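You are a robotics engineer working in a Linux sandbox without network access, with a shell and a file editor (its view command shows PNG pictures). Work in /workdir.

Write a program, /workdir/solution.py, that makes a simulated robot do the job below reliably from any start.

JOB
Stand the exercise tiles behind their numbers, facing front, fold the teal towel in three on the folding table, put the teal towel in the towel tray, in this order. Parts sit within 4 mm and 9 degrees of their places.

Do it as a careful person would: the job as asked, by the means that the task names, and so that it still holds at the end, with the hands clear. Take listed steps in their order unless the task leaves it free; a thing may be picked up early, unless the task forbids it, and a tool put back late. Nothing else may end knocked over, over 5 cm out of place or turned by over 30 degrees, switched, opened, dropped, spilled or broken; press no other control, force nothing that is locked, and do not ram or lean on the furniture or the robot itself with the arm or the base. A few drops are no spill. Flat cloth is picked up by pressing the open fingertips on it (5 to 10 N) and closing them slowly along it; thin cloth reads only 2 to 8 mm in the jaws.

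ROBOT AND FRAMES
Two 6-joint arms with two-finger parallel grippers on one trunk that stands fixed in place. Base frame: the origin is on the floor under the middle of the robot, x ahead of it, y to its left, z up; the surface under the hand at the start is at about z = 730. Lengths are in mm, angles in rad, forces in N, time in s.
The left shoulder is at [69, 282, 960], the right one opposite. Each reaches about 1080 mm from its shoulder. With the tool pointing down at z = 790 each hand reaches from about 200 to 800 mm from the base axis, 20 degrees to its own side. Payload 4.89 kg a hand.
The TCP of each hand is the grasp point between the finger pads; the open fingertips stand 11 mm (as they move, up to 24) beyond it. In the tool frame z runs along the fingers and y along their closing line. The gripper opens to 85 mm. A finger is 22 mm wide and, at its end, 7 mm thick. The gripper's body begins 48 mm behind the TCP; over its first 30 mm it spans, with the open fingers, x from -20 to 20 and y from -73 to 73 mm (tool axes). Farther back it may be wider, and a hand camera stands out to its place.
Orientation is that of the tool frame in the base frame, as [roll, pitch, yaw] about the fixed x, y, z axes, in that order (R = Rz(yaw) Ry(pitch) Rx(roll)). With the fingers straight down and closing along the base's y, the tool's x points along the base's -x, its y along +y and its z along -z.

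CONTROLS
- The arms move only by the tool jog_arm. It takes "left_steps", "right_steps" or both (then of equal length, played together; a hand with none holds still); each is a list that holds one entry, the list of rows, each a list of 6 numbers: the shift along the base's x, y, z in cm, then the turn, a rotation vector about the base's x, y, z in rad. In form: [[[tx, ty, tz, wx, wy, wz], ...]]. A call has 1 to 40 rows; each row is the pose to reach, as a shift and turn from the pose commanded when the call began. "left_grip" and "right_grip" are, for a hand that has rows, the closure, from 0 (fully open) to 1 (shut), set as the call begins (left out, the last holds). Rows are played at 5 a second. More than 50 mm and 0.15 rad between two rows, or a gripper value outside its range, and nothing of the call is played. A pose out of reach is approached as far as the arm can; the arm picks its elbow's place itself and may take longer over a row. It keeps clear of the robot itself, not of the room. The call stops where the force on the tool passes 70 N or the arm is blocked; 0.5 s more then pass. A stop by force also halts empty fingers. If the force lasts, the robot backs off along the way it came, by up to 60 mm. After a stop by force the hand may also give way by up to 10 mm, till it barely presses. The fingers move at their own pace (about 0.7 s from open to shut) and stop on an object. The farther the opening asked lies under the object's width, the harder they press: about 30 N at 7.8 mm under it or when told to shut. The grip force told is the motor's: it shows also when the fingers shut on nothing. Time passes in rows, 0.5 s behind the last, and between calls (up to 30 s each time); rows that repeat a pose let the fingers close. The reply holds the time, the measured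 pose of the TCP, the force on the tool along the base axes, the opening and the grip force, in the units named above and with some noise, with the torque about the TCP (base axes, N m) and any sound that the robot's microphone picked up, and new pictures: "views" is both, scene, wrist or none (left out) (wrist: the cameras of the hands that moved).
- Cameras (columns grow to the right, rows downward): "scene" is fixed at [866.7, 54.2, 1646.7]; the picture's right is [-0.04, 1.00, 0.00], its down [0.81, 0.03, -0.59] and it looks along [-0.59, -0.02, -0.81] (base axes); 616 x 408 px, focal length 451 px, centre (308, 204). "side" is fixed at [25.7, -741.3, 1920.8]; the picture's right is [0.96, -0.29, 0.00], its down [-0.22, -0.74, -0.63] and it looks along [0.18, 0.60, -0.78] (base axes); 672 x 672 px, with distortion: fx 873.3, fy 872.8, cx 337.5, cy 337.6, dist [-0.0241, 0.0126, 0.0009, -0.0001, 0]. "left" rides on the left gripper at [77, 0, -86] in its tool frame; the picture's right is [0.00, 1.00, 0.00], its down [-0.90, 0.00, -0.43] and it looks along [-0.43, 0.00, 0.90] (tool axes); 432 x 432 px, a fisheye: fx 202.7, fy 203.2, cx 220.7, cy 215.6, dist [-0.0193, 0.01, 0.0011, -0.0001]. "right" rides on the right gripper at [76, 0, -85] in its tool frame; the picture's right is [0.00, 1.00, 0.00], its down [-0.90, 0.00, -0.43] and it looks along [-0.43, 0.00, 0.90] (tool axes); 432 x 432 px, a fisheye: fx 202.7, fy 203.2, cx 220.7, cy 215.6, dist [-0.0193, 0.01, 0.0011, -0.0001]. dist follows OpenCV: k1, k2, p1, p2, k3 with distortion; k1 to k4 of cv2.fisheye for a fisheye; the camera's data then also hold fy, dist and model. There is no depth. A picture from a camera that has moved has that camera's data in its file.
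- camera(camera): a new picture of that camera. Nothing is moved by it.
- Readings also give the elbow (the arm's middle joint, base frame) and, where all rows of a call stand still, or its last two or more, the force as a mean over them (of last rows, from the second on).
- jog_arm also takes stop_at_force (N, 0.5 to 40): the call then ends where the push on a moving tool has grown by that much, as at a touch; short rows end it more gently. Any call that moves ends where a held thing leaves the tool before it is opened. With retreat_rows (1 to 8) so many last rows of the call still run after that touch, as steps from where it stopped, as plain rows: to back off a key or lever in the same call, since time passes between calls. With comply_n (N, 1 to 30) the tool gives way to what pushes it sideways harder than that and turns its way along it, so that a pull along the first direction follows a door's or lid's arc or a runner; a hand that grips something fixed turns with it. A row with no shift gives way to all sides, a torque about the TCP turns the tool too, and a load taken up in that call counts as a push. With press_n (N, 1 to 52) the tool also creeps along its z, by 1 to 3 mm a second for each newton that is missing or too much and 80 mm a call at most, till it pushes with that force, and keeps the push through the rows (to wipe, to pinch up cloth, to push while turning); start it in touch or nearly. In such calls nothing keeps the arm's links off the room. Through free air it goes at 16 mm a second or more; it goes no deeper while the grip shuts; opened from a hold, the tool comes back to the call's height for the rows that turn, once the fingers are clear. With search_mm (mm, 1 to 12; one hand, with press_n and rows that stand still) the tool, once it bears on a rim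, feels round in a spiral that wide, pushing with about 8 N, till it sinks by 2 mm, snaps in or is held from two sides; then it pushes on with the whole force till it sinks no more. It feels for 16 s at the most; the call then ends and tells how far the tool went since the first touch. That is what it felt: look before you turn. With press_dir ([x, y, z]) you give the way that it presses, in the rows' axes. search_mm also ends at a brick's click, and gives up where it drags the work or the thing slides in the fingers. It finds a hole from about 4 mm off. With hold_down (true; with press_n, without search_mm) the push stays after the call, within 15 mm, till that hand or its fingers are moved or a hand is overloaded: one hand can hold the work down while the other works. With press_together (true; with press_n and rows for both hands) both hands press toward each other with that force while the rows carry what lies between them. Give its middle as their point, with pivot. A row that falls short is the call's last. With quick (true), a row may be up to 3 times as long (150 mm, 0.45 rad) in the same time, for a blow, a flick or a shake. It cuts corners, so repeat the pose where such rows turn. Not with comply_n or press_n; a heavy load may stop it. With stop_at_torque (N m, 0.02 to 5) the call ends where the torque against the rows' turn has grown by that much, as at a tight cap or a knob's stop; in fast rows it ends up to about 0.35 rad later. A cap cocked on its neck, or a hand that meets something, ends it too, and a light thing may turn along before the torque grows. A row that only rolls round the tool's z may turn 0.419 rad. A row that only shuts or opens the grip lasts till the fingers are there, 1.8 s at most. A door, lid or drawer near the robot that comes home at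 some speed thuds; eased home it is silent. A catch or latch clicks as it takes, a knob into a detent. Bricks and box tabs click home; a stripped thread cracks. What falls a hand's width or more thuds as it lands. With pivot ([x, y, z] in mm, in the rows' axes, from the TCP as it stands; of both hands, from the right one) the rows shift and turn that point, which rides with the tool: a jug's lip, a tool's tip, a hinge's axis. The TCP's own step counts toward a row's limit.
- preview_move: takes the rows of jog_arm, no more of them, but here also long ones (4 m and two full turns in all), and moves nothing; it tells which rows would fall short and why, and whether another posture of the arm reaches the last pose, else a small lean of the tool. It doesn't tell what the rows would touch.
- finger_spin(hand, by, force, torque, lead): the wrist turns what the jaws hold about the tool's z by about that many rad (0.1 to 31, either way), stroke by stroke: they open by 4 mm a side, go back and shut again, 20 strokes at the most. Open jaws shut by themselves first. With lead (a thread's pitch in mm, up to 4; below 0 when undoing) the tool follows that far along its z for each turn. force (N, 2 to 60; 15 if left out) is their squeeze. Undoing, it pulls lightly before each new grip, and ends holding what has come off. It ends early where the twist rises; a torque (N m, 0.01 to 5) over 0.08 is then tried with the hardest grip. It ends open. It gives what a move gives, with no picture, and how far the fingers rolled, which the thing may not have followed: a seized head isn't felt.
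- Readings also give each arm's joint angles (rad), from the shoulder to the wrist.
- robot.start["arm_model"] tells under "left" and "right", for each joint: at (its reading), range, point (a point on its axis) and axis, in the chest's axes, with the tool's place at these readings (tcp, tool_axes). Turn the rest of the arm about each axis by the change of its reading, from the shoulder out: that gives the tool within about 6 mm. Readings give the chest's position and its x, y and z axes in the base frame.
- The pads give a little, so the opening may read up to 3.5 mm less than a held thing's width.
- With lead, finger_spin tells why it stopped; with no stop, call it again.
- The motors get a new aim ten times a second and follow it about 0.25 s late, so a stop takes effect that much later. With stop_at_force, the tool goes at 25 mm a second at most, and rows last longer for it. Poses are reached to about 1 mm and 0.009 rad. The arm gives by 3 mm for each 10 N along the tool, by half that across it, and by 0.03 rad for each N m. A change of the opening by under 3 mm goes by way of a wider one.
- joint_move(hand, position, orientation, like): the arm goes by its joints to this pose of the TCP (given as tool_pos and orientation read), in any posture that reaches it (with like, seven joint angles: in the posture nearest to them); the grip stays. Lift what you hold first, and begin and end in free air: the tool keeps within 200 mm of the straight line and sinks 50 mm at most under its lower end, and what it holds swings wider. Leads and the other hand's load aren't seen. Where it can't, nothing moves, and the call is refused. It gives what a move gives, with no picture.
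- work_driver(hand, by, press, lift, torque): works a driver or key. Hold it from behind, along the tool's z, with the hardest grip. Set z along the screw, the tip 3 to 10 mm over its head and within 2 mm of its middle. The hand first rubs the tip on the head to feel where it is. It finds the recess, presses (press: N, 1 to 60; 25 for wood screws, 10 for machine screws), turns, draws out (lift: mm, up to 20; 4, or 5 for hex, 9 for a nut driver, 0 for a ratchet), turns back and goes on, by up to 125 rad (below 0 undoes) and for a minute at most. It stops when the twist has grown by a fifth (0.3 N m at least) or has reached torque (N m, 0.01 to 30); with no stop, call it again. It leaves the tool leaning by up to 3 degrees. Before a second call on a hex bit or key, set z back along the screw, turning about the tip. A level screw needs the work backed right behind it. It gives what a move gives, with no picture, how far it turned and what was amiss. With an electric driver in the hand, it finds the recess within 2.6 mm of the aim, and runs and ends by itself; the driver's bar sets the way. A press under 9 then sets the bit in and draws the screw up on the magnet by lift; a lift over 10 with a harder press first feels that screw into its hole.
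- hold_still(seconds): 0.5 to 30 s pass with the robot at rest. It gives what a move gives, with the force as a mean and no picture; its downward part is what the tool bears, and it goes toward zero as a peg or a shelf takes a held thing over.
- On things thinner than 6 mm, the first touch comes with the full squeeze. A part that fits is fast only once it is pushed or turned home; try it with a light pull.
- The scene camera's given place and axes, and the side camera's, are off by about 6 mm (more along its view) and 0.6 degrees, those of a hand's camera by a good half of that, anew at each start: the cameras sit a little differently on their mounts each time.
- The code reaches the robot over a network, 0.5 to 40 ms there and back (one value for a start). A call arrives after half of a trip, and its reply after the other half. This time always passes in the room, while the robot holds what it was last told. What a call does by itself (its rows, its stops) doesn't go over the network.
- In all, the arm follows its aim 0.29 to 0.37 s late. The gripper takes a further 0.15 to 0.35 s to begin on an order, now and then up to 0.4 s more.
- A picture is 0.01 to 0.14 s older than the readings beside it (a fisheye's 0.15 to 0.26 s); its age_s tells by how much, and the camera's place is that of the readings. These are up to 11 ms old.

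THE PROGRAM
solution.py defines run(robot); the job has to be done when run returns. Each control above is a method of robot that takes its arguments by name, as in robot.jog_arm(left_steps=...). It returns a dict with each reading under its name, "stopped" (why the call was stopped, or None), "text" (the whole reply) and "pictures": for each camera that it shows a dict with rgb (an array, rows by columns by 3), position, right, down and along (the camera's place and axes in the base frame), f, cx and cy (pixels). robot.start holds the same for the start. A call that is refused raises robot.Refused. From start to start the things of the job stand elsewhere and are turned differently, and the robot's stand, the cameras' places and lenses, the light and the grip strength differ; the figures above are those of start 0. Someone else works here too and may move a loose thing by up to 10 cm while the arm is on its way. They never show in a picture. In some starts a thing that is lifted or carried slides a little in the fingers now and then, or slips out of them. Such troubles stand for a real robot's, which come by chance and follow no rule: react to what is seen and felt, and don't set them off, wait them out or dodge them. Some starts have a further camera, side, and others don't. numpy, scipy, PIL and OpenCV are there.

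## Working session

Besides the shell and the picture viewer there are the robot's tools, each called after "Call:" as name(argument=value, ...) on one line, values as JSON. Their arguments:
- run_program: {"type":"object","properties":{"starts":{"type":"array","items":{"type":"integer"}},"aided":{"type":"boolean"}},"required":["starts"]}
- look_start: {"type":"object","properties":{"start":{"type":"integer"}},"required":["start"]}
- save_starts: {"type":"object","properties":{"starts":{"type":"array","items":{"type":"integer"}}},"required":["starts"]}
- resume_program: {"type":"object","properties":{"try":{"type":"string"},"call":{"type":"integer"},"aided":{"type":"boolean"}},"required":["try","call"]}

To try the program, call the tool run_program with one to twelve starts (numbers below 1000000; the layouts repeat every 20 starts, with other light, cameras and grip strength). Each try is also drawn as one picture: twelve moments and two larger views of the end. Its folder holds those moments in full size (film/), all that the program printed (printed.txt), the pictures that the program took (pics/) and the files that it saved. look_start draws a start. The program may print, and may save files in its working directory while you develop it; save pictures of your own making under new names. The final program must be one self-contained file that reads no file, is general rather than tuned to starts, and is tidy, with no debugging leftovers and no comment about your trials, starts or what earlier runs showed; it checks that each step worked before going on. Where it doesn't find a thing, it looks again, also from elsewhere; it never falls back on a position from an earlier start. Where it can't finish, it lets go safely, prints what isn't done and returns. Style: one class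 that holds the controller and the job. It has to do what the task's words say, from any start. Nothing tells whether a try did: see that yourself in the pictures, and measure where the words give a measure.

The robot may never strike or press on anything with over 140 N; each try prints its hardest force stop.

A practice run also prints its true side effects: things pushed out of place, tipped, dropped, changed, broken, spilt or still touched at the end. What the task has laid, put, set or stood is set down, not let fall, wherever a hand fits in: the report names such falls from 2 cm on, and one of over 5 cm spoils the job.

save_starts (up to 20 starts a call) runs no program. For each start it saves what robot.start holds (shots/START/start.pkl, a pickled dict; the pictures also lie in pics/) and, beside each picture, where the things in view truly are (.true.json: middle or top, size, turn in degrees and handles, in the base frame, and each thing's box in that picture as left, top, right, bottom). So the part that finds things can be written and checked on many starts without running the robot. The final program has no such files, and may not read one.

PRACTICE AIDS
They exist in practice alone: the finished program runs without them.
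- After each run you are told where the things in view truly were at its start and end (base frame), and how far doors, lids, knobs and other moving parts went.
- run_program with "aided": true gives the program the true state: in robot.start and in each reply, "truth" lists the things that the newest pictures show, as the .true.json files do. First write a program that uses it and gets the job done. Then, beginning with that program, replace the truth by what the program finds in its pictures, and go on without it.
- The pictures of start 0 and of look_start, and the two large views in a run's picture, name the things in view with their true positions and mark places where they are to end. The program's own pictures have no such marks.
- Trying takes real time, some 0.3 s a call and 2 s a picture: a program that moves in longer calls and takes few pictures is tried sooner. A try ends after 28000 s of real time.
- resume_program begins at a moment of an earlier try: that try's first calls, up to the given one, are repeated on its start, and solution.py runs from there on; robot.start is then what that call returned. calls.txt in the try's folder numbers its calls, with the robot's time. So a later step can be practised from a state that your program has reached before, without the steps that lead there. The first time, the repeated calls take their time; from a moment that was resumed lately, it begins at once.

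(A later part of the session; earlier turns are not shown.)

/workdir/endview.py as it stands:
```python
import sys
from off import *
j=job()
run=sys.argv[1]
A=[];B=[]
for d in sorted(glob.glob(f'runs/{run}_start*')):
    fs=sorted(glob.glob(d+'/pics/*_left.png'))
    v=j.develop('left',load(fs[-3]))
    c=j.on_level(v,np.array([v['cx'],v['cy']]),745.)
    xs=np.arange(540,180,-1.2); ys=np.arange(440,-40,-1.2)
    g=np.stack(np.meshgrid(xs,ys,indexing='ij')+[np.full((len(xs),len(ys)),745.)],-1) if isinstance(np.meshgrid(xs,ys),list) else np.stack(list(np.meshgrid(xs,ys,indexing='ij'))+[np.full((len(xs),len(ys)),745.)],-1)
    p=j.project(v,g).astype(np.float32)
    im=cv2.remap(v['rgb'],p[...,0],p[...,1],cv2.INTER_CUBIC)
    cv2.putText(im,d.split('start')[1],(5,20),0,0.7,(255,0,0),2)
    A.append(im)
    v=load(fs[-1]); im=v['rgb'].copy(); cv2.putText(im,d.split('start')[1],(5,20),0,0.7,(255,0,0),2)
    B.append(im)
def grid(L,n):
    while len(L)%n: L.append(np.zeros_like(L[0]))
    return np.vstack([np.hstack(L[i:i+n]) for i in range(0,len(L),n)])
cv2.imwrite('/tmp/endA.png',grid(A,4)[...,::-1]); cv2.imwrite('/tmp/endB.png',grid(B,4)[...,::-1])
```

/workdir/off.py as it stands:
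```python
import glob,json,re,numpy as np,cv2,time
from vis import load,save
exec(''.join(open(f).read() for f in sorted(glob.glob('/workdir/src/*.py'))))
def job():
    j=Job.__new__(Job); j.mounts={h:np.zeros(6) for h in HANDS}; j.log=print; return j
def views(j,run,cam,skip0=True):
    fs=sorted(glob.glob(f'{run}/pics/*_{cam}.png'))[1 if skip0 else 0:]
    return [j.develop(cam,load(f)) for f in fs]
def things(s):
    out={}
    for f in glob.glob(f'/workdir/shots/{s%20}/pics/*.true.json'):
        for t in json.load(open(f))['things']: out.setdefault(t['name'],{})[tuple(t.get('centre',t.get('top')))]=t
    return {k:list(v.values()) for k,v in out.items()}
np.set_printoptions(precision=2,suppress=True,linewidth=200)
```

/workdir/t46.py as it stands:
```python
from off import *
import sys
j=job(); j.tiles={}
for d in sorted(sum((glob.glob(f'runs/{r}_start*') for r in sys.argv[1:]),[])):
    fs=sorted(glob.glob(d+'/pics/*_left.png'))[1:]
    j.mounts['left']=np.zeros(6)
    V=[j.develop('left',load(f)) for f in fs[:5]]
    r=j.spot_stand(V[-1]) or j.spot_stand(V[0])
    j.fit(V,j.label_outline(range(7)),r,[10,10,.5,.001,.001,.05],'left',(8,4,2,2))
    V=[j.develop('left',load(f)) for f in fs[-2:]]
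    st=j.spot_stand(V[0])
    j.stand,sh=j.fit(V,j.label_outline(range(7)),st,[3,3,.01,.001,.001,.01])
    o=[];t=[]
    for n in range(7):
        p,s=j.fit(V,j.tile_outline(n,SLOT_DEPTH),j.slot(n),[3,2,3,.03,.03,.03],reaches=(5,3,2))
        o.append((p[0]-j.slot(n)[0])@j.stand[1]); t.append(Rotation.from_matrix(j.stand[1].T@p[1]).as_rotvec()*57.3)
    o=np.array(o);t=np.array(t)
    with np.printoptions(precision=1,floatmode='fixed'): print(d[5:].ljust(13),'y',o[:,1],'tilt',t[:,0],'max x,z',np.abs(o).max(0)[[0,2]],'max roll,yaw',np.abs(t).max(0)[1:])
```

Call:
run_program(starts=[3001,3025,3052,3073,3094,3116,3138,3159,3160,3182,3207,3229])

```text
start 3001: the program ran to its end; ended at 474 s after 262 calls; force stops 0; side effects: none; picture: runs/052_start3001/film.png
truly, at the start (base frame, mm): exercise stand middle [521.0, 149.0, 743.0], turned -94.0 degrees; exercise tile middle [617.0, 87.0, 777.0], turned -89.0 degrees; exercise tile middle [620.0, -19.0, 777.0], turned -89.0 degrees; exercise tile middle [612.0, 299.0, 777.0], turned -89.0 degrees; exercise tile middle [618.0, 34.0, 777.0], turned -89.0 degrees; exercise tile middle [613.0, 246.0, 777.0], turned -89.0 degrees; exercise tile middle [616.0, 140.0, 777.0], turned -89.0 degrees; exercise tile middle [614.0, 193.0, 777.0], turned -89.0 degrees; teal towel middle [351.0, -201.0, 750.0], its own corners [[349.0, -227.0, 733.0], [418.0, -302.0, 737.0], [436.0, -81.0, 743.0], [172.0, -141.0, 733.0]], 33% lying open; folding table top [585.0, -345.0, 730.0], turned -90.0 degrees; towel tray top [345.0, 175.0, 735.0], turned -90.0 degrees; purple shorts middle [807.0, -375.0, 768.0], its own corners (two of the hem, then the upper outer ends) [[761.0, -369.0, 736.0], [782.0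, -498.0, 736.0], [886.0, -487.0, 741.0], [898.0, -337.0, 737.0]], the middle of its top edge [834.0, -449.0, 736.0], 18% lying open; wash basket middle [802.0, -246.0, 772.0], turned -85.0 degrees; thumb nut middle [637.0, 455.0, 737.0], turned -90.0 degrees; thumb nut middle [583.0, 455.0, 737.0], turned -90.0 degrees; tile holder middle [612.0, 139.0, 743.0], turned -89.0 degrees
truly, at the end (base frame, mm): exercise stand middle [521.0, 146.0, 743.0], turned -94.0 degrees; exercise tile middle [534.0, 304.0, 777.0], turned -94.0 degrees; exercise tile middle [532.0, 251.0, 777.0], turned -94.0 degrees; exercise tile middle [528.0, 198.0, 777.0], turned -94.0 degrees; exercise tile middle [524.0, 145.0, 777.0], turned -93.0 degrees; exercise tile middle [521.0, 92.0, 777.0], turned -93.0 degrees; exercise tile middle [517.0, 39.0, 777.0], turned -94.0 degrees; exercise tile middle [515.0, -14.0, 777.0], turned -94.0 degrees; teal towel middle [348.0, 174.0, 744.0], its own corners [[282.0, 30.0, 745.0], [284.0, 320.0, 748.0], [414.0, 321.0, 751.0], [425.0, 31.0, 753.0]], 34% lying open; folding table top [585.0, -345.0, 730.0], turned -90.0 degrees; towel tray top [345.0, 175.0, 735.0], turned -90.0 degrees; thumb nut middle [475.0, 455.0, 737.0], turned -90.0 degrees; thumb nut middle [529.0, 455.0, 737.0], turned -90.0 degrees; keeper strip middle [600.0, 562.0, 746.0], turned -90.0 degrees; keeper strip middle [600.0, 514.0, 746.0], turned -90.0 degrees; keeper strip middle [600.0, 610.0, 746.0], turned -90.0 degrees
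The job is done.

start 3025: the program ran to its end; ended at 443 s after 244 calls; force stops 0; side effects: none; picture: runs/052_start3025/film.png
truly, at the start (base frame, mm): exercise stand middle [520.0, 167.0, 743.0], turned -91.0 degrees; exercise tile middle [600.0, 117.0, 777.0], turned -90.0 degrees; exercise tile middle [601.0, 11.0, 777.0], turned -90.0 degrees; exercise tile middle [599.0, 329.0, 777.0], turned -90.0 degrees; exercise tile middle [601.0, 64.0, 777.0], turned -90.0 degrees; exercise tile middle [599.0, 276.0, 777.0], turned -90.0 degrees; exercise tile middle [600.0, 170.0, 777.0], turned -90.0 degrees; exercise tile middle [599.0, 223.0, 777.0], turned -90.0 degrees; teal towel middle [351.0, -201.0, 750.0], its own corners [[349.0, -227.0, 733.0], [418.0, -302.0, 737.0], [436.0, -81.0, 743.0], [172.0, -141.0, 733.0]], 33% lying open; folding table top [585.0, -345.0, 730.0], turned -90.0 degrees; towel tray top [345.0, 175.0, 735.0], turned -90.0 degrees; tile holder middle [596.0, 170.0, 743.0], turned -90.0 degrees; thumb nut middle [583.0, 455.0, 737.0], turned -90.0 degrees; thumb nut middle [637.0, 455.0, 737.0], turned -90.0 degrees; thumb nut middle [529.0, 455.0, 737.0], turned -90.0 degrees; wash basket middle [823.0, -269.0, 772.0], turned -88.0 degrees
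truly, at the end (base frame, mm): exercise stand middle [520.0, 166.0, 743.0], turned -91.0 degrees; exercise tile middle [527.0, 325.0, 777.0], turned -91.0 degrees; exercise tile middle [526.0, 272.0, 777.0], turned -91.0 degrees; exercise tile middle [524.0, 219.0, 777.0], turned -91.0 degrees; exercise tile middle [525.0, 166.0, 777.0], turned -91.0 degrees; exercise tile middle [523.0, 113.0, 777.0], turned -91.0 degrees; exercise tile middle [523.0, 60.0, 777.0], turned -91.0 degrees; exercise tile middle [522.0, 7.0, 777.0], turned -91.0 degrees; teal towel middle [348.0, 173.0, 744.0], its own corners [[281.0, 30.0, 748.0], [284.0, 318.0, 745.0], [425.0, 320.0, 753.0], [425.0, 27.0, 748.0]], 34% lying open; folding table top [585.0, -345.0, 730.0], turned -90.0 degrees; towel tray top [345.0, 175.0, 735.0], turned -90.0 degrees; thumb nut middle [475.0, 455.0, 737.0], turned -90.0 degrees; thumb nut middle [529.0, 455.0, 737.0], turned -90.0 degrees; keeper strip middle [600.0, 562.0, 746.0], turned -90.0 degrees; keeper strip middle [600.0, 514.0, 746.0], turned -90.0 degrees; keeper strip middle [600.0, 610.0, 746.0], turned -90.0 degrees
The job is done.

start 3052: the program ran to its end; ended at 516 s after 274 calls; force stops 0; side effects: none; picture: runs/052_start3052/film.png
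truly, at the start (base frame, mm): exercise stand middle [525.0, 191.0, 743.0], turned -84.0 degrees; exercise tile middle [629.0, 183.0, 777.0], turned -89.0 degrees; exercise tile middle [632.0, 77.0, 777.0], turned -89.0 degrees; exercise tile middle [624.0, 395.0, 777.0], turned -89.0 degrees; exercise tile middle [631.0, 130.0, 777.0], turned -89.0 degrees; exercise tile middle [625.0, 342.0, 777.0], turned -89.0 degrees; exercise tile middle [628.0, 236.0, 777.0], turned -89.0 degrees; exercise tile middle [627.0, 289.0, 777.0], turned -89.0 degrees; teal towel middle [351.0, -101.0, 750.0], its own corners [[349.0, -127.0, 733.0], [418.0, -202.0, 737.0], [436.0, 19.0, 743.0], [172.0, -41.0, 733.0]], 33% lying open; folding table top [585.0, -245.0, 730.0], turned -90.0 degrees; towel tray top [345.0, 275.0, 735.0], turned -90.0 degrees; wash basket middle [806.0, -127.0, 772.0], turned -89.0 degrees; purple shorts middle [803.0, -256.0, 768.0], its own corners (two of the hem, then the upper outer ends) [[757.0, -247.0, 736.0], [770.0, -377.0, 736.0], [874.0, -373.0, 741.0], [896.0, -224.0, 737.0]], the middle of its top edge [825.0, -331.0, 736.0], 18% lying open; thumb nut middle [637.0, 555.0, 737.0], turned -90.0 degrees; press cap middle [688.0, 555.0, 738.0], turned -90.0 degrees; thumb nut middle [583.0, 555.0, 737.0], turned -90.0 degrees
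truly, at the end (base frame, mm): exercise stand middle [525.0, 187.0, 743.0], turned -84.0 degrees; exercise tile middle [513.0, 346.0, 777.0], turned -84.0 degrees; exercise tile middle [518.0, 293.0, 777.0], turned -84.0 degrees; exercise tile middle [524.0, 240.0, 777.0], turned -84.0 degrees; exercise tile middle [529.0, 187.0, 777.0], turned -84.0 degrees; exercise tile middle [535.0, 135.0, 777.0], turned -84.0 degrees; exercise tile middle [540.0, 81.0, 777.0], turned -84.0 degrees; exercise tile middle [546.0, 29.0, 777.0], turned -84.0 degrees; teal towel middle [349.0, 274.0, 744.0], its own corners [[426.0, 130.0, 743.0], [422.0, 422.0, 752.0], [281.0, 416.0, 746.0], [289.0, 129.0, 743.0]], 33% lying open; folding table top [585.0, -245.0, 730.0], turned -90.0 degrees; towel tray top [345.0, 275.0, 735.0], turned -90.0 degrees; thumb nut middle [475.0, 555.0, 737.0], turned -90.0 degrees; thumb nut middle [529.0, 555.0, 737.0], turned -90.0 degrees; thumb nut middle [583.0, 555.0, 737.0], turned -90.0 degrees; keeper strip middle [600.0, 614.0, 746.0], turned -90.0 degrees; stopwatch middle [601.0, -630.0, 739.0], turned -82.0 degrees
The job is done.

start 3073: the program ran to its end; ended at 455 s after 245 calls; force stops 0; side effects: none; picture: runs/052_start3073/film.png
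truly, at the start (base frame, mm): exercise stand middle [516.0, 255.0, 743.0], turned -90.0 degrees; exercise tile middle [594.0, 175.0, 777.0], turned -91.0 degrees; exercise tile middle [592.0, 69.0, 777.0], turned -91.0 degrees; exercise tile middle [598.0, 387.0, 777.0], turned -91.0 degrees; exercise tile middle [593.0, 122.0, 777.0], turned -91.0 degrees; exercise tile middle [597.0, 334.0, 777.0], turned -91.0 degrees; exercise tile middle [595.0, 228.0, 777.0], turned -91.0 degrees; exercise tile middle [596.0, 281.0, 777.0], turned -91.0 degrees; teal towel middle [351.0, -101.0, 750.0], its own corners [[349.0, -127.0, 733.0], [418.0, -203.0, 737.0], [436.0, 19.0, 743.0], [172.0, -41.0, 733.0]], 33% lying open; folding table top [585.0, -245.0, 730.0], turned -90.0 degrees; towel tray top [345.0, 275.0, 735.0], turned -90.0 degrees; thumb nut middle [583.0, 555.0, 737.0], turned -90.0 degrees; thumb nut middle [529.0, 555.0, 737.0], turned -90.0 degrees; thumb nut middle [637.0, 555.0, 737.0], turned -90.0 degrees; keeper strip middle [600.0, 614.0, 746.0], turned -90.0 degrees; thumb nut middle [475.0, 555.0, 737.0], turned -90.0 degrees
truly, at the end (base frame, mm): exercise stand middle [516.0, 254.0, 743.0], turned -90.0 degrees; exercise tile middle [519.0, 413.0, 777.0], turned -90.0 degrees; exercise tile middle [519.0, 359.0, 777.0], turned -90.0 degrees; exercise tile middle [520.0, 307.0, 777.0], turned -90.0 degrees; exercise tile middle [519.0, 254.0, 777.0], turned -90.0 degrees; exercise tile middle [520.0, 201.0, 777.0], turned -90.0 degrees; exercise tile middle [519.0, 148.0, 777.0], turned -90.0 degrees; exercise tile middle [520.0, 94.0, 777.0], turned -90.0 degrees; teal towel middle [348.0, 280.0, 744.0], its own corners [[281.0,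 141.0, 751.0], [288.0, 429.0, 744.0], [423.0, 425.0, 749.0], [422.0, 133.0, 748.0]], 33% lying open; folding table top [585.0, -245.0, 730.0], turned -90.0 degrees; towel tray top [345.0, 275.0, 735.0], turned -90.0 degrees; thumb nut middle [475.0, 555.0, 737.0], turned -90.0 degrees; thumb nut middle [529.0, 555.0, 737.0], turned -90.0 degrees; thumb nut middle [583.0, 555.0, 737.0], turned -90.0 degrees; keeper strip middle [600.0, 614.0, 746.0], turned -90.0 degrees; stopwatch middle [601.0, -630.0, 739.0], turned -82.0 degrees
The job is done.

start 3094: the program ran to its end; ended at 454 s after 239 calls; force stops 0; side effects: none; picture: runs/052_start3094/film.png
truly, at the start (base frame, mm): exercise stand middle [517.0, 223.0, 743.0], turned -92.0 degrees; exercise tile middle [619.0, 195.0, 777.0], turned -87.0 degrees; exercise tile middle [624.0, 89.0, 777.0], turned -87.0 degrees; exercise tile middle [608.0, 407.0, 777.0], turned -87.0 degrees; exercise tile middle [621.0, 142.0, 777.0], turned -87.0 degrees; exercise tile middle [611.0, 354.0, 777.0], turned -87.0 degrees; exercise tile middle [616.0, 248.0, 777.0], turned -87.0 degrees; exercise tile middle [613.0, 301.0, 777.0], turned -87.0 degrees; teal towel middle [351.0, -101.0, 750.0], its own corners [[349.0, -127.0, 733.0], [418.0, -202.0, 737.0], [436.0, 19.0, 743.0], [172.0, -41.0, 733.0]], 33% lying open; folding table top [585.0, -245.0, 730.0], turned -90.0 degrees; towel tray top [345.0, 275.0, 735.0], turned -90.0 degrees; thumb nut middle [583.0, 555.0, 737.0], turned -90.0 degrees; thumb nut middle [529.0, 555.0, 737.0], turned -90.0 degrees; thumb nut middle [637.0, 555.0, 737.0], turned -90.0 degrees; thumb nut middle [475.0, 555.0, 737.0], turned -90.0 degrees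; keeper strip middle [600.0, 614.0, 746.0], turned -90.0 degrees
truly, at the end (base frame, mm): exercise stand middle [517.0, 223.0, 743.0], turned -92.0 degrees; exercise tile middle [526.0, 381.0, 777.0], turned -92.0 degrees; exercise tile middle [524.0, 329.0, 777.0], turned -92.0 degrees; exercise tile middle [522.0, 276.0, 777.0], turned -92.0 degrees; exercise tile middle [520.0, 224.0, 777.0], turned -92.0 degrees; exercise tile middle [518.0, 169.0, 777.0], turned -92.0 degrees; exercise tile middle [516.0, 116.0, 777.0], turned -92.0 degrees; exercise tile middle [515.0, 64.0, 777.0], turned -92.0 degrees; teal towel middle [345.0, 271.0, 744.0], its own corners [[280.0, 127.0, 746.0], [281.0, 416.0, 744.0], [420.0, 419.0, 754.0], [422.0, 126.0, 746.0]], 33% lying open; folding table top [585.0, -245.0, 730.0], turned -90.0 degrees; towel tray top [345.0, 275.0, 735.0], turned -90.0 degrees; thumb nut middle [475.0, 555.0, 737.0], turned -90.0 degrees; thumb nut middle [529.0, 555.0, 737.0], turned -90.0 degrees; thumb nut middle [583.0, 555.0, 737.0], turned -90.0 degrees; keeper strip middle [600.0, 614.0, 746.0], turned -90.0 degrees; stopwatch middle [601.0, -630.0, 739.0], turned -82.0 degrees
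The job is done.

start 3116: the program ran to its end; ended at 452 s after 243 calls; force stops 0; side effects: none; picture: runs/052_start3116/film.png
truly, at the start (base frame, mm): exercise stand middle [628.0, 86.0, 743.0], turned -85.0 degrees; exercise tile middle [723.0, 84.0, 777.0], turned -91.0 degrees; exercise tile middle [721.0, -22.0, 777.0], turned -91.0 degrees; exercise tile middle [727.0, 296.0, 777.0], turned -91.0 degrees; exercise tile middle [722.0, 31.0, 777.0], turned -91.0 degrees; exercise tile middle [726.0, 243.0, 777.0], turned -91.0 degrees; exercise tile middle [724.0, 137.0, 777.0], turned -91.0 degrees; exercise tile middle [725.0, 190.0, 777.0], turned -91.0 degrees; teal towel middle [451.0, -201.0, 750.0], its own corners [[449.0, -227.0, 733.0], [518.0, -303.0, 737.0], [536.0, -81.0, 743.0], [272.0, -141.0, 733.0]], 33% lying open; folding table top [685.0, -345.0, 730.0], turned -90.0 degrees; towel tray top [445.0, 175.0, 735.0], turned -90.0 degrees; tile holder middle [720.0, 138.0, 743.0], turned -91.0 degrees; thumb nut middle [683.0, 455.0, 737.0], turned -90.0 degrees; thumb nut middle [629.0, 455.0, 737.0], turned -90.0 degrees; thumb nut middle [737.0, 455.0, 737.0], turned -90.0 degrees; thumb nut middle [575.0, 455.0, 737.0], turned -90.0 degrees
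truly, at the end (base frame, mm): exercise stand middle [627.0, 85.0, 743.0], turned -85.0 degrees; exercise tile middle [617.0, 243.0, 777.0], turned -85.0 degrees; exercise tile middle [621.0, 190.0, 777.0], turned -85.0 degrees; exercise tile middle [627.0, 138.0, 777.0], turned -85.0 degrees; exercise tile middle [631.0, 85.0, 777.0], turned -85.0 degrees; exercise tile middle [635.0, 32.0, 777.0], turned -85.0 degrees; exercise tile middle [641.0, -20.0, 777.0], turned -85.0 degrees; exercise tile middle [645.0, -73.0, 777.0], turned -85.0 degrees; teal towel middle [446.0, 173.0, 744.0], its own corners [[379.0, 30.0, 747.0], [383.0, 319.0, 744.0], [522.0, 320.0, 755.0], [523.0, 25.0, 746.0]], 34% lying open; folding table top [685.0, -345.0, 730.0], turned -90.0 degrees; towel tray top [445.0, 175.0, 735.0], turned -90.0 degrees; thumb nut middle [575.0, 455.0, 737.0], turned -90.0 degrees; thumb nut middle [629.0, 455.0, 737.0], turned -90.0 degrees; keeper strip middle [700.0, 562.0, 746.0], turned -90.0 degrees; keeper strip middle [700.0, 514.0, 746.0], turned -90.0 degrees; thumb nut middle [683.0, 455.0, 737.0], turned -90.0 degrees
The job is done.

start 3138: the program ran to its end; ended at 465 s after 251 calls; force stops 0; side effects: none; picture: runs/052_start3138/film.png
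truly, at the start (base frame, mm): exercise stand middle [527.0, 274.0, 743.0], turned -93.0 degrees; exercise tile middle [620.0, 202.0, 777.0], turned -90.0 degrees; exercise tile middle [620.0, 96.0, 777.0], turned -90.0 degrees; exercise tile middle [620.0, 414.0, 777.0], turned -90.0 degrees; exercise tile middle [620.0, 149.0, 777.0], turned -90.0 degrees; exercise tile middle [620.0, 361.0, 777.0], turned -90.0 degrees; exercise tile middle [620.0, 255.0, 777.0], turned -90.0 degrees; exercise tile middle [620.0, 308.0, 777.0], turned -90.0 degrees; teal towel middle [351.0, -101.0, 750.0], its own corners [[349.0, -127.0, 733.0], [418.0, -203.0, 737.0], [436.0, 19.0, 743.0], [172.0, -41.0, 733.0]], 33% lying open; folding table top [585.0, -245.0, 730.0], turned -90.0 degrees; towel tray top [345.0, 275.0, 735.0], turned -90.0 degrees; tile holder middle [616.0, 255.0, 743.0], turned -90.0 degrees; towel tray middle [345.0, 275.0, 745.0], turned -90.0 degrees; thumb nut middle [475.0, 555.0, 737.0], turned -90.0 degrees; thumb nut middle [529.0, 555.0, 737.0], turned -90.0 degrees; thumb nut middle [583.0, 555.0, 737.0], turned -90.0 degrees
truly, at the end (base frame, mm): exercise stand middle [527.0, 273.0, 743.0], turned -93.0 degrees; exercise tile middle [539.0, 431.0, 777.0], turned -93.0 degrees; exercise tile middle [537.0, 379.0, 777.0], turned -93.0 degrees; exercise tile middle [534.0, 325.0, 777.0], turned -93.0 degrees; exercise tile middle [531.0, 273.0, 777.0], turned -93.0 degrees; exercise tile middle [530.0, 220.0, 777.0], turned -93.0 degrees; exercise tile middle [527.0, 166.0, 777.0], turned -93.0 degrees; exercise tile middle [524.0, 114.0, 777.0], turned -93.0 degrees; teal towel middle [348.0, 271.0, 744.0], its own corners [[283.0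, 127.0, 747.0], [285.0, 417.0, 743.0], [425.0, 419.0, 752.0], [428.0, 126.0, 747.0]], 34% lying open; folding table top [585.0, -245.0, 730.0], turned -90.0 degrees; towel tray top [345.0, 275.0, 735.0], turned -90.0 degrees; thumb nut middle [475.0, 555.0, 737.0], turned -90.0 degrees; thumb nut middle [529.0, 555.0, 737.0], turned -90.0 degrees; thumb nut middle [583.0, 555.0, 737.0], turned -90.0 degrees; keeper strip middle [600.0, 614.0, 746.0], turned -90.0 degrees; stopwatch middle [601.0, -630.0, 739.0], turned -82.0 degrees
The job is done.

start 3159: the program ran to its end; ended at 440 s after 245 calls; force stops 0; side effects: none; picture: runs/052_start3159/film.png
truly, at the start (base frame, mm): exercise stand middle [514.0, 265.0, 743.0], turned -91.0 degrees; exercise tile middle [619.0, 174.0, 777.0], turned -85.0 degrees; exercise tile middle [628.0, 68.0, 777.0], turned -85.0 degrees; exercise tile middle [602.0, 385.0, 777.0], turned -85.0 degrees; exercise tile middle [624.0, 121.0, 777.0], turned -85.0 degrees; exercise tile middle [607.0, 332.0, 777.0], turned -85.0 degrees; exercise tile middle [615.0, 227.0, 777.0], turned -85.0 degrees; exercise tile middle [611.0, 279.0, 777.0], turned -85.0 degrees; teal towel middle [351.0, -101.0, 750.0], its own corners [[349.0, -127.0, 733.0], [418.0, -203.0, 737.0], [436.0, 19.0, 743.0], [172.0, -41.0, 733.0]], 33% lying open; folding table top [585.0, -245.0, 730.0], turned -90.0 degrees; towel tray top [345.0, 275.0, 735.0], turned -90.0 degrees; thumb nut middle [583.0, 555.0, 737.0], turned -90.0 degrees; thumb nut middle [637.0, 555.0, 737.0], turned -90.0 degrees; keeper strip middle [600.0, 614.0, 746.0], turned -90.0 degrees; thumb nut middle [529.0, 555.0, 737.0], turned -90.0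 degrees; press cap middle [688.0, 555.0, 738.0], turned -90.0 degrees
truly, at the end (base frame, mm): exercise stand middle [514.0, 264.0, 743.0], turned -91.0 degrees; exercise tile middle [520.0, 423.0, 777.0], turned -90.0 degrees; exercise tile middle [518.0, 371.0, 777.0], turned -91.0 degrees; exercise tile middle [518.0, 317.0, 777.0], turned -91.0 degrees; exercise tile middle [518.0, 264.0, 777.0], turned -91.0 degrees; exercise tile middle [518.0, 211.0, 777.0], turned -90.0 degrees; exercise tile middle [517.0, 158.0, 777.0], turned -91.0 degrees; exercise tile middle [516.0, 105.0, 777.0], turned -91.0 degrees; teal towel middle [346.0, 275.0, 744.0], its own corners [[281.0, 132.0, 748.0], [281.0, 421.0, 745.0], [424.0, 419.0, 749.0], [424.0, 127.0, 747.0]], 34% lying open; folding table top [585.0, -245.0, 730.0], turned -90.0 degrees; towel tray top [345.0, 275.0, 735.0], turned -90.0 degrees; thumb nut middle [475.0, 555.0, 737.0], turned -90.0 degrees; thumb nut middle [529.0, 555.0, 737.0], turned -90.0 degrees; thumb nut middle [583.0, 555.0, 737.0], turned -90.0 degrees; keeper strip middle [600.0, 614.0, 746.0], turned -90.0 degrees; stopwatch middle [601.0, -630.0, 739.0], turned -82.0 degrees
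The job is done.

start 3160: the program ran to its end; ended at 446 s after 243 calls; force stops 0; side effects: none; picture: runs/052_start3160/film.png
truly, at the start (base frame, mm): exercise stand middle [517.0, 91.0, 743.0], turned -92.0 degrees; exercise tile middle [605.0, 93.0, 777.0], turned -92.0 degrees; exercise tile middle [601.0, -13.0, 777.0], turned -92.0 degrees; exercise tile middle [612.0, 305.0, 777.0], turned -92.0 degrees; exercise tile middle [603.0, 40.0, 777.0], turned -92.0 degrees; exercise tile middle [610.0, 252.0, 777.0], turned -92.0 degrees; exercise tile middle [607.0, 146.0, 777.0], turned -92.0 degrees; exercise tile middle [609.0, 199.0, 777.0], turned -92.0 degrees; teal towel middle [351.0, -201.0, 750.0], its own corners [[349.0, -227.0, 733.0], [418.0, -303.0, 737.0], [436.0, -81.0, 743.0], [172.0, -141.0, 733.0]], 33% lying open; folding table top [585.0, -345.0, 730.0], turned -90.0 degrees; towel tray top [345.0, 175.0, 735.0], turned -90.0 degrees; tile holder middle [603.0, 146.0, 743.0], turned -92.0 degrees; wash basket middle [806.0, -290.0, 772.0], turned -96.0 degrees; purple shorts middle [786.0, -418.0, 768.0], its own corners (two of the hem, then the upper outer ends) [[742.0, -403.0, 736.0], [738.0, -534.0, 736.0], [842.0, -543.0, 741.0], [883.0, -398.0, 737.0]], the middle of its top edge [799.0, -496.0, 736.0], 18% lying open; thumb nut middle [637.0, 455.0, 737.0], turned -90.0 degrees; thumb nut middle [583.0, 455.0, 737.0], turned -90.0 degrees
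truly, at the end (base frame, mm): exercise stand middle [516.0, 91.0, 743.0], turned -93.0 degrees; exercise tile middle [528.0, 249.0, 777.0], turned -93.0 degrees; exercise tile middle [525.0, 196.0, 777.0], turned -93.0 degrees; exercise tile middle [522.0, 143.0, 777.0], turned -93.0 degrees; exercise tile middle [520.0, 92.0, 777.0], turned -92.0 degrees; exercise tile middle [517.0, 39.0, 777.0], turned -92.0 degrees; exercise tile middle [515.0, -15.0, 777.0], turned -93.0 degrees; exercise tile middle [513.0, -68.0, 777.0], turned -92.0 degrees; teal towel middle [347.0, 181.0, 745.0], its own corners [[284.0, 41.0, 753.0], [284.0, 325.0, 749.0], [428.0, 318.0, 746.0], [421.0, 27.0, 740.0]], 35% lying open; folding table top [585.0, -345.0, 730.0], turned -90.0 degrees; towel tray top [345.0, 175.0, 735.0], turned -90.0 degrees; thumb nut middle [475.0, 455.0, 737.0], turned -90.0 degrees; thumb nut middle [529.0, 455.0, 737.0], turned -90.0 degrees; keeper strip middle [600.0, 562.0, 746.0], turned -90.0 degrees; keeper strip middle [600.0, 514.0, 746.0], turned -90.0 degrees; keeper strip middle [600.0, 610.0, 746.0], turned -90.0 degrees
The job is done.

start 3182: the program ran to its end; ended at 450 s after 246 calls; force stops 0; side effects: none; picture: runs/052_start3182/film.png
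truly, at the start (base frame, mm): exercise stand middle [592.0, 14.0, 743.0], turned -93.0 degrees; exercise tile middle [684.0, 15.0, 777.0], turned -90.0 degrees; exercise tile middle [684.0, -91.0, 777.0], turned -90.0 degrees; exercise tile middle [684.0, 227.0, 777.0], turned -90.0 degrees; exercise tile middle [684.0, -38.0, 777.0], turned -90.0 degrees; exercise tile middle [684.0, 174.0, 777.0], turned -90.0 degrees; exercise tile middle [684.0, 68.0, 777.0], turned -90.0 degrees; exercise tile middle [684.0, 121.0, 777.0], turned -90.0 degrees; teal towel middle [401.0, -301.0, 750.0], its own corners [[399.0, -327.0, 733.0], [468.0, -402.0, 737.0], [486.0, -181.0, 743.0], [222.0, -241.0, 733.0]], 33% lying open; folding table top [635.0, -445.0, 730.0], turned -90.0 degrees; towel tray top [395.0, 75.0, 735.0], turned -90.0 degrees; tile holder middle [680.0, 68.0, 743.0], turned -90.0 degrees; towel tray middle [395.0, 75.0, 745.0], turned -90.0 degrees; thumb nut middle [525.0, 355.0, 737.0], turned -90.0 degrees; thumb nut middle [579.0, 355.0, 737.0], turned -90.0 degrees; thumb nut middle [633.0, 355.0, 737.0], turned -90.0 degrees
truly, at the end (base frame, mm): exercise stand middle [592.0, 13.0, 743.0], turned -93.0 degrees; exercise tile middle [606.0, 171.0, 777.0], turned -93.0 degrees; exercise tile middle [603.0, 118.0, 777.0], turned -93.0 degrees; exercise tile middle [599.0, 65.0, 777.0], turned -93.0 degrees; exercise tile middle [595.0, 12.0, 777.0], turned -93.0 degrees; exercise tile middle [593.0, -40.0, 777.0], turned -93.0 degrees; exercise tile middle [591.0, -93.0, 777.0], turned -94.0 degrees; exercise tile middle [587.0, -146.0, 777.0], turned -93.0 degrees; teal towel middle [395.0, 79.0, 745.0], its own corners [[331.0, -56.0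, 755.0], [340.0, 229.0, 744.0], [475.0, 221.0, 764.0], [470.0, -68.0, 761.0]], 33% lying open; folding table top [635.0, -445.0, 730.0], turned -90.0 degrees; towel tray top [395.0, 75.0, 735.0], turned -90.0 degrees; side rail middle [650.0, 555.0, 747.0], turned -90.0 degrees; keeper strip middle [650.0, 510.0, 746.0], turned -90.0 degrees; side rail middle [650.0, 605.0, 747.0], turned -90.0 degrees; thumb nut middle [525.0, 355.0, 737.0], turned -90.0 degrees; keeper strip middle [650.0, 462.0, 746.0], turned -90.0 degrees
The job is done.

start 3207: the program ran to its end; ended at 450 s after 250 calls; force stops 0; side effects: none; picture: runs/052_start3207/film.png
truly, at the start (base frame, mm): exercise stand middle [625.0, 194.0, 743.0], turned -88.0 degrees; exercise tile middle [716.0, 154.0, 777.0], turned -90.0 degrees; exercise tile middle [715.0, 48.0, 777.0], turned -90.0 degrees; exercise tile middle [717.0, 366.0, 777.0], turned -90.0 degrees; exercise tile middle [715.0, 101.0, 777.0], turned -90.0 degrees; exercise tile middle [717.0, 313.0, 777.0], turned -90.0 degrees; exercise tile middle [716.0, 207.0, 777.0], turned -90.0 degrees; exercise tile middle [716.0, 260.0, 777.0], turned -90.0 degrees; teal towel middle [451.0, -151.0, 750.0], its own corners [[449.0, -177.0, 733.0], [518.0, -253.0, 737.0], [536.0, -31.0, 743.0], [272.0, -91.0, 733.0]], 33% lying open; folding table top [685.0, -295.0, 730.0], turned -90.0 degrees; towel tray top [445.0, 225.0, 735.0], turned -90.0 degrees; towel tray middle [445.0, 225.0, 745.0], turned -90.0 degrees; thumb nut middle [575.0, 505.0, 737.0], turned -90.0 degrees; thumb nut middle [629.0, 505.0, 737.0], turned -90.0 degrees; tile holder middle [712.0, 207.0, 743.0], turned -90.0 degrees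; thumb nut middle [683.0, 505.0, 737.0], turned -90.0 degrees
truly, at the end (base frame, mm): exercise stand middle [625.0, 193.0, 743.0], turned -88.0 degrees; exercise tile middle [623.0, 352.0, 777.0], turned -88.0 degrees; exercise tile middle [624.0, 299.0, 777.0], turned -88.0 degrees; exercise tile middle [627.0, 246.0, 777.0], turned -87.0 degrees; exercise tile middle [630.0, 193.0, 777.0], turned -88.0 degrees; exercise tile middle [631.0, 140.0, 777.0], turned -88.0 degrees; exercise tile middle [634.0, 87.0, 777.0], turned -87.0 degrees; exercise tile middle [636.0, 34.0, 777.0], turned -88.0 degrees; teal towel middle [447.0, 224.0, 744.0], its own corners [[382.0, 80.0, 749.0], [382.0, 367.0, 746.0], [523.0, 372.0, 751.0], [527.0, 79.0, 746.0]], 35% lying open; folding table top [685.0, -295.0, 730.0], turned -90.0 degrees; towel tray top [445.0, 225.0, 735.0], turned -90.0 degrees; thumb nut middle [575.0, 505.0, 737.0], turned -90.0 degrees; thumb nut middle [629.0, 505.0, 737.0], turned -90.0 degrees; folded grey shorts middle [471.0, -810.0, 754.0], turned -89.0 degrees; folded grey shorts middle [463.0, -813.0, 738.0], turned -91.0 degrees; thumb nut middle [683.0, 505.0, 737.0], turned -90.0 degrees
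The job is done.

start 3229: the program ran to its end; ended at 440 s after 245 calls; force stops 0; side effects: none; picture: runs/052_start3229/film.png
truly, at the start (base frame, mm): exercise stand middle [512.0, 173.0, 743.0], turned -89.0 degrees; exercise tile middle [606.0, 220.0, 777.0], turned -94.0 degrees; exercise tile middle [598.0, 114.0, 777.0], turned -94.0 degrees; exercise tile middle [622.0, 432.0, 777.0], turned -94.0 degrees; exercise tile middle [602.0, 167.0, 777.0], turned -94.0 degrees; exercise tile middle [618.0, 379.0, 777.0], turned -94.0 degrees; exercise tile middle [610.0, 273.0, 777.0], turned -94.0 degrees; exercise tile middle [614.0, 326.0, 777.0], turned -94.0 degrees; teal towel middle [351.0, -101.0, 750.0], its own corners [[349.0, -127.0, 733.0], [418.0, -203.0, 737.0], [436.0, 19.0, 743.0], [172.0, -41.0, 733.0]], 33% lying open; folding table top [585.0, -245.0, 730.0], turned -90.0 degrees; towel tray top [345.0, 275.0, 735.0], turned -90.0 degrees; thumb nut middle [583.0, 555.0, 737.0], turned -90.0 degrees; thumb nut middle [529.0, 555.0, 737.0], turned -90.0 degrees; thumb nut middle [637.0, 555.0, 737.0], turned -90.0 degrees; thumb nut middle [475.0, 555.0, 737.0], turned -90.0 degrees; tile holder middle [606.0, 273.0, 743.0], turned -94.0 degrees
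truly, at the end (base frame, mm): exercise stand middle [512.0, 173.0, 743.0], turned -89.0 degrees; exercise tile middle [514.0, 331.0, 777.0], turned -89.0 degrees; exercise tile middle [514.0, 278.0, 777.0], turned -88.0 degrees; exercise tile middle [514.0, 225.0, 777.0], turned -89.0 degrees; exercise tile middle [515.0, 172.0, 777.0], turned -89.0 degrees; exercise tile middle [517.0, 119.0, 777.0], turned -89.0 degrees; exercise tile middle [518.0, 66.0, 777.0], turned -89.0 degrees; exercise tile middle [518.0, 13.0, 777.0], turned -89.0 degrees; teal towel middle [347.0, 276.0, 744.0], its own corners [[282.0, 133.0, 747.0], [283.0, 420.0, 744.0], [422.0, 425.0, 754.0], [426.0, 131.0, 747.0]], 34% lying open; folding table top [585.0, -245.0, 730.0], turned -90.0 degrees; towel tray top [345.0, 275.0, 735.0], turned -90.0 degrees; thumb nut middle [475.0, 555.0, 737.0], turned -90.0 degrees; thumb nut middle [529.0, 555.0, 737.0], turned -90.0 degrees; thumb nut middle [583.0, 555.0, 737.0], turned -90.0 degrees; keeper strip middle [600.0, 614.0, 746.0], turned -90.0 degrees; stopwatch middle [601.0, -630.0, 739.0], turned -82.0 degrees
The job is done.
```

```bash
cd /workdir && cmp solution.py runs/052_start3001/solution.py && echo same && python3 endview.py 052 && python3 t46.py 052
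```

```text
same
052_start3001 y [-1.0 -0.3  0.6  0.8  0.1 -2.2 -0.2] tilt [-0.9 -2.2  0.3  2.4  0.7 -1.9 -0.7] max x,z [1.4 1.0] max roll,yaw [1.6 2.1]
052_start3025 y [-0.4  1.0  0.2  1.8 -0.7 -0.9 -0.5] tilt [-1.9 -1.5  0.2  1.9 -0.7 -1.3 -0.1] max x,z [1.7 1.8] max roll,yaw [1.3 1.2]
052_start3052 y [-1.0 -0.7  0.2  0.2 -0.8 -2.2 -0.9] tilt [-1.8 -3.0 -1.0  0.8 -1.8 -2.2 -0.4] max x,z [1.7 0.6] max roll,yaw [2.2 2.2]
052_start3073 y [-1.3 -1.6  0.9 -0.1  0.4 -2.1  0.0] tilt [-1.0 -2.1  0.3  0.8  0.5 -2.1 -0.2] max x,z [1.4 0.8] max roll,yaw [1.9 1.2]
052_start3094 y [-1.3 -1.0  0.0  0.6 -0.7 -2.1 -0.7] tilt [-2.5 -2.0 -0.2  1.8 -0.5 -2.2 -0.7] max x,z [1.4 1.5] max roll,yaw [1.9 2.2]
052_start3116 y [-0.5 -0.7  0.7 -0.6 -1.6 -2.7 -1.3] tilt [-0.7 -1.7  0.1  1.7 -0.6 -2.9 -0.6] max x,z [1.3 1.4] max roll,yaw [2.1 0.9]
052_start3138 y [-1.5  0.2  0.8  0.9  1.2 -0.4 -2.4] tilt [-2.1 -2.4 -0.9  2.0  0.4 -2.1 -2.6] max x,z [2.2 1.0] max roll,yaw [1.9 2.6]
052_start3159 y [-0.6 -1.1 -0.8  1.8  0.4 -1.7 -1.3] tilt [-2.1 -2.5 -1.2  1.7 -0.3 -2.3 -0.5] max x,z [1.5 0.8] max roll,yaw [1.8 1.8]
052_start3160 y [-0.4  0.6 -0.4 -0.2 -0.2 -1.4 -1.3] tilt [-1.8 -1.4 -0.4  0.2 -0.2 -2.1 -1.0] max x,z [1.4 1.8] max roll,yaw [1.4 1.2]
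052_start3182 y [ 0.4  0.6 -0.1 -0.3 -0.9 -0.8 -0.7] tilt [-1.1 -1.9 -0.1  1.0 -0.0 -1.7 -0.4] max x,z [1.2 1.7] max roll,yaw [0.9 0.9]
052_start3207 y [ 0.4 -0.4  0.3  1.0 -1.3 -1.0 -1.2] tilt [-0.9 -2.0 -0.5  0.5 -0.7 -1.8 -0.9] max x,z [2.6 0.9] max roll,yaw [1.7 1.5]
052_start3229 y [ 0.5 -0.5 -0.2  0.2  0.1 -1.3 -0.7] tilt [-0.2 -3.6 -0.4  1.2 -0.4 -2.4 -0.5] max x,z [2.0 1.0] max roll,yaw [1.3 1.6]
```

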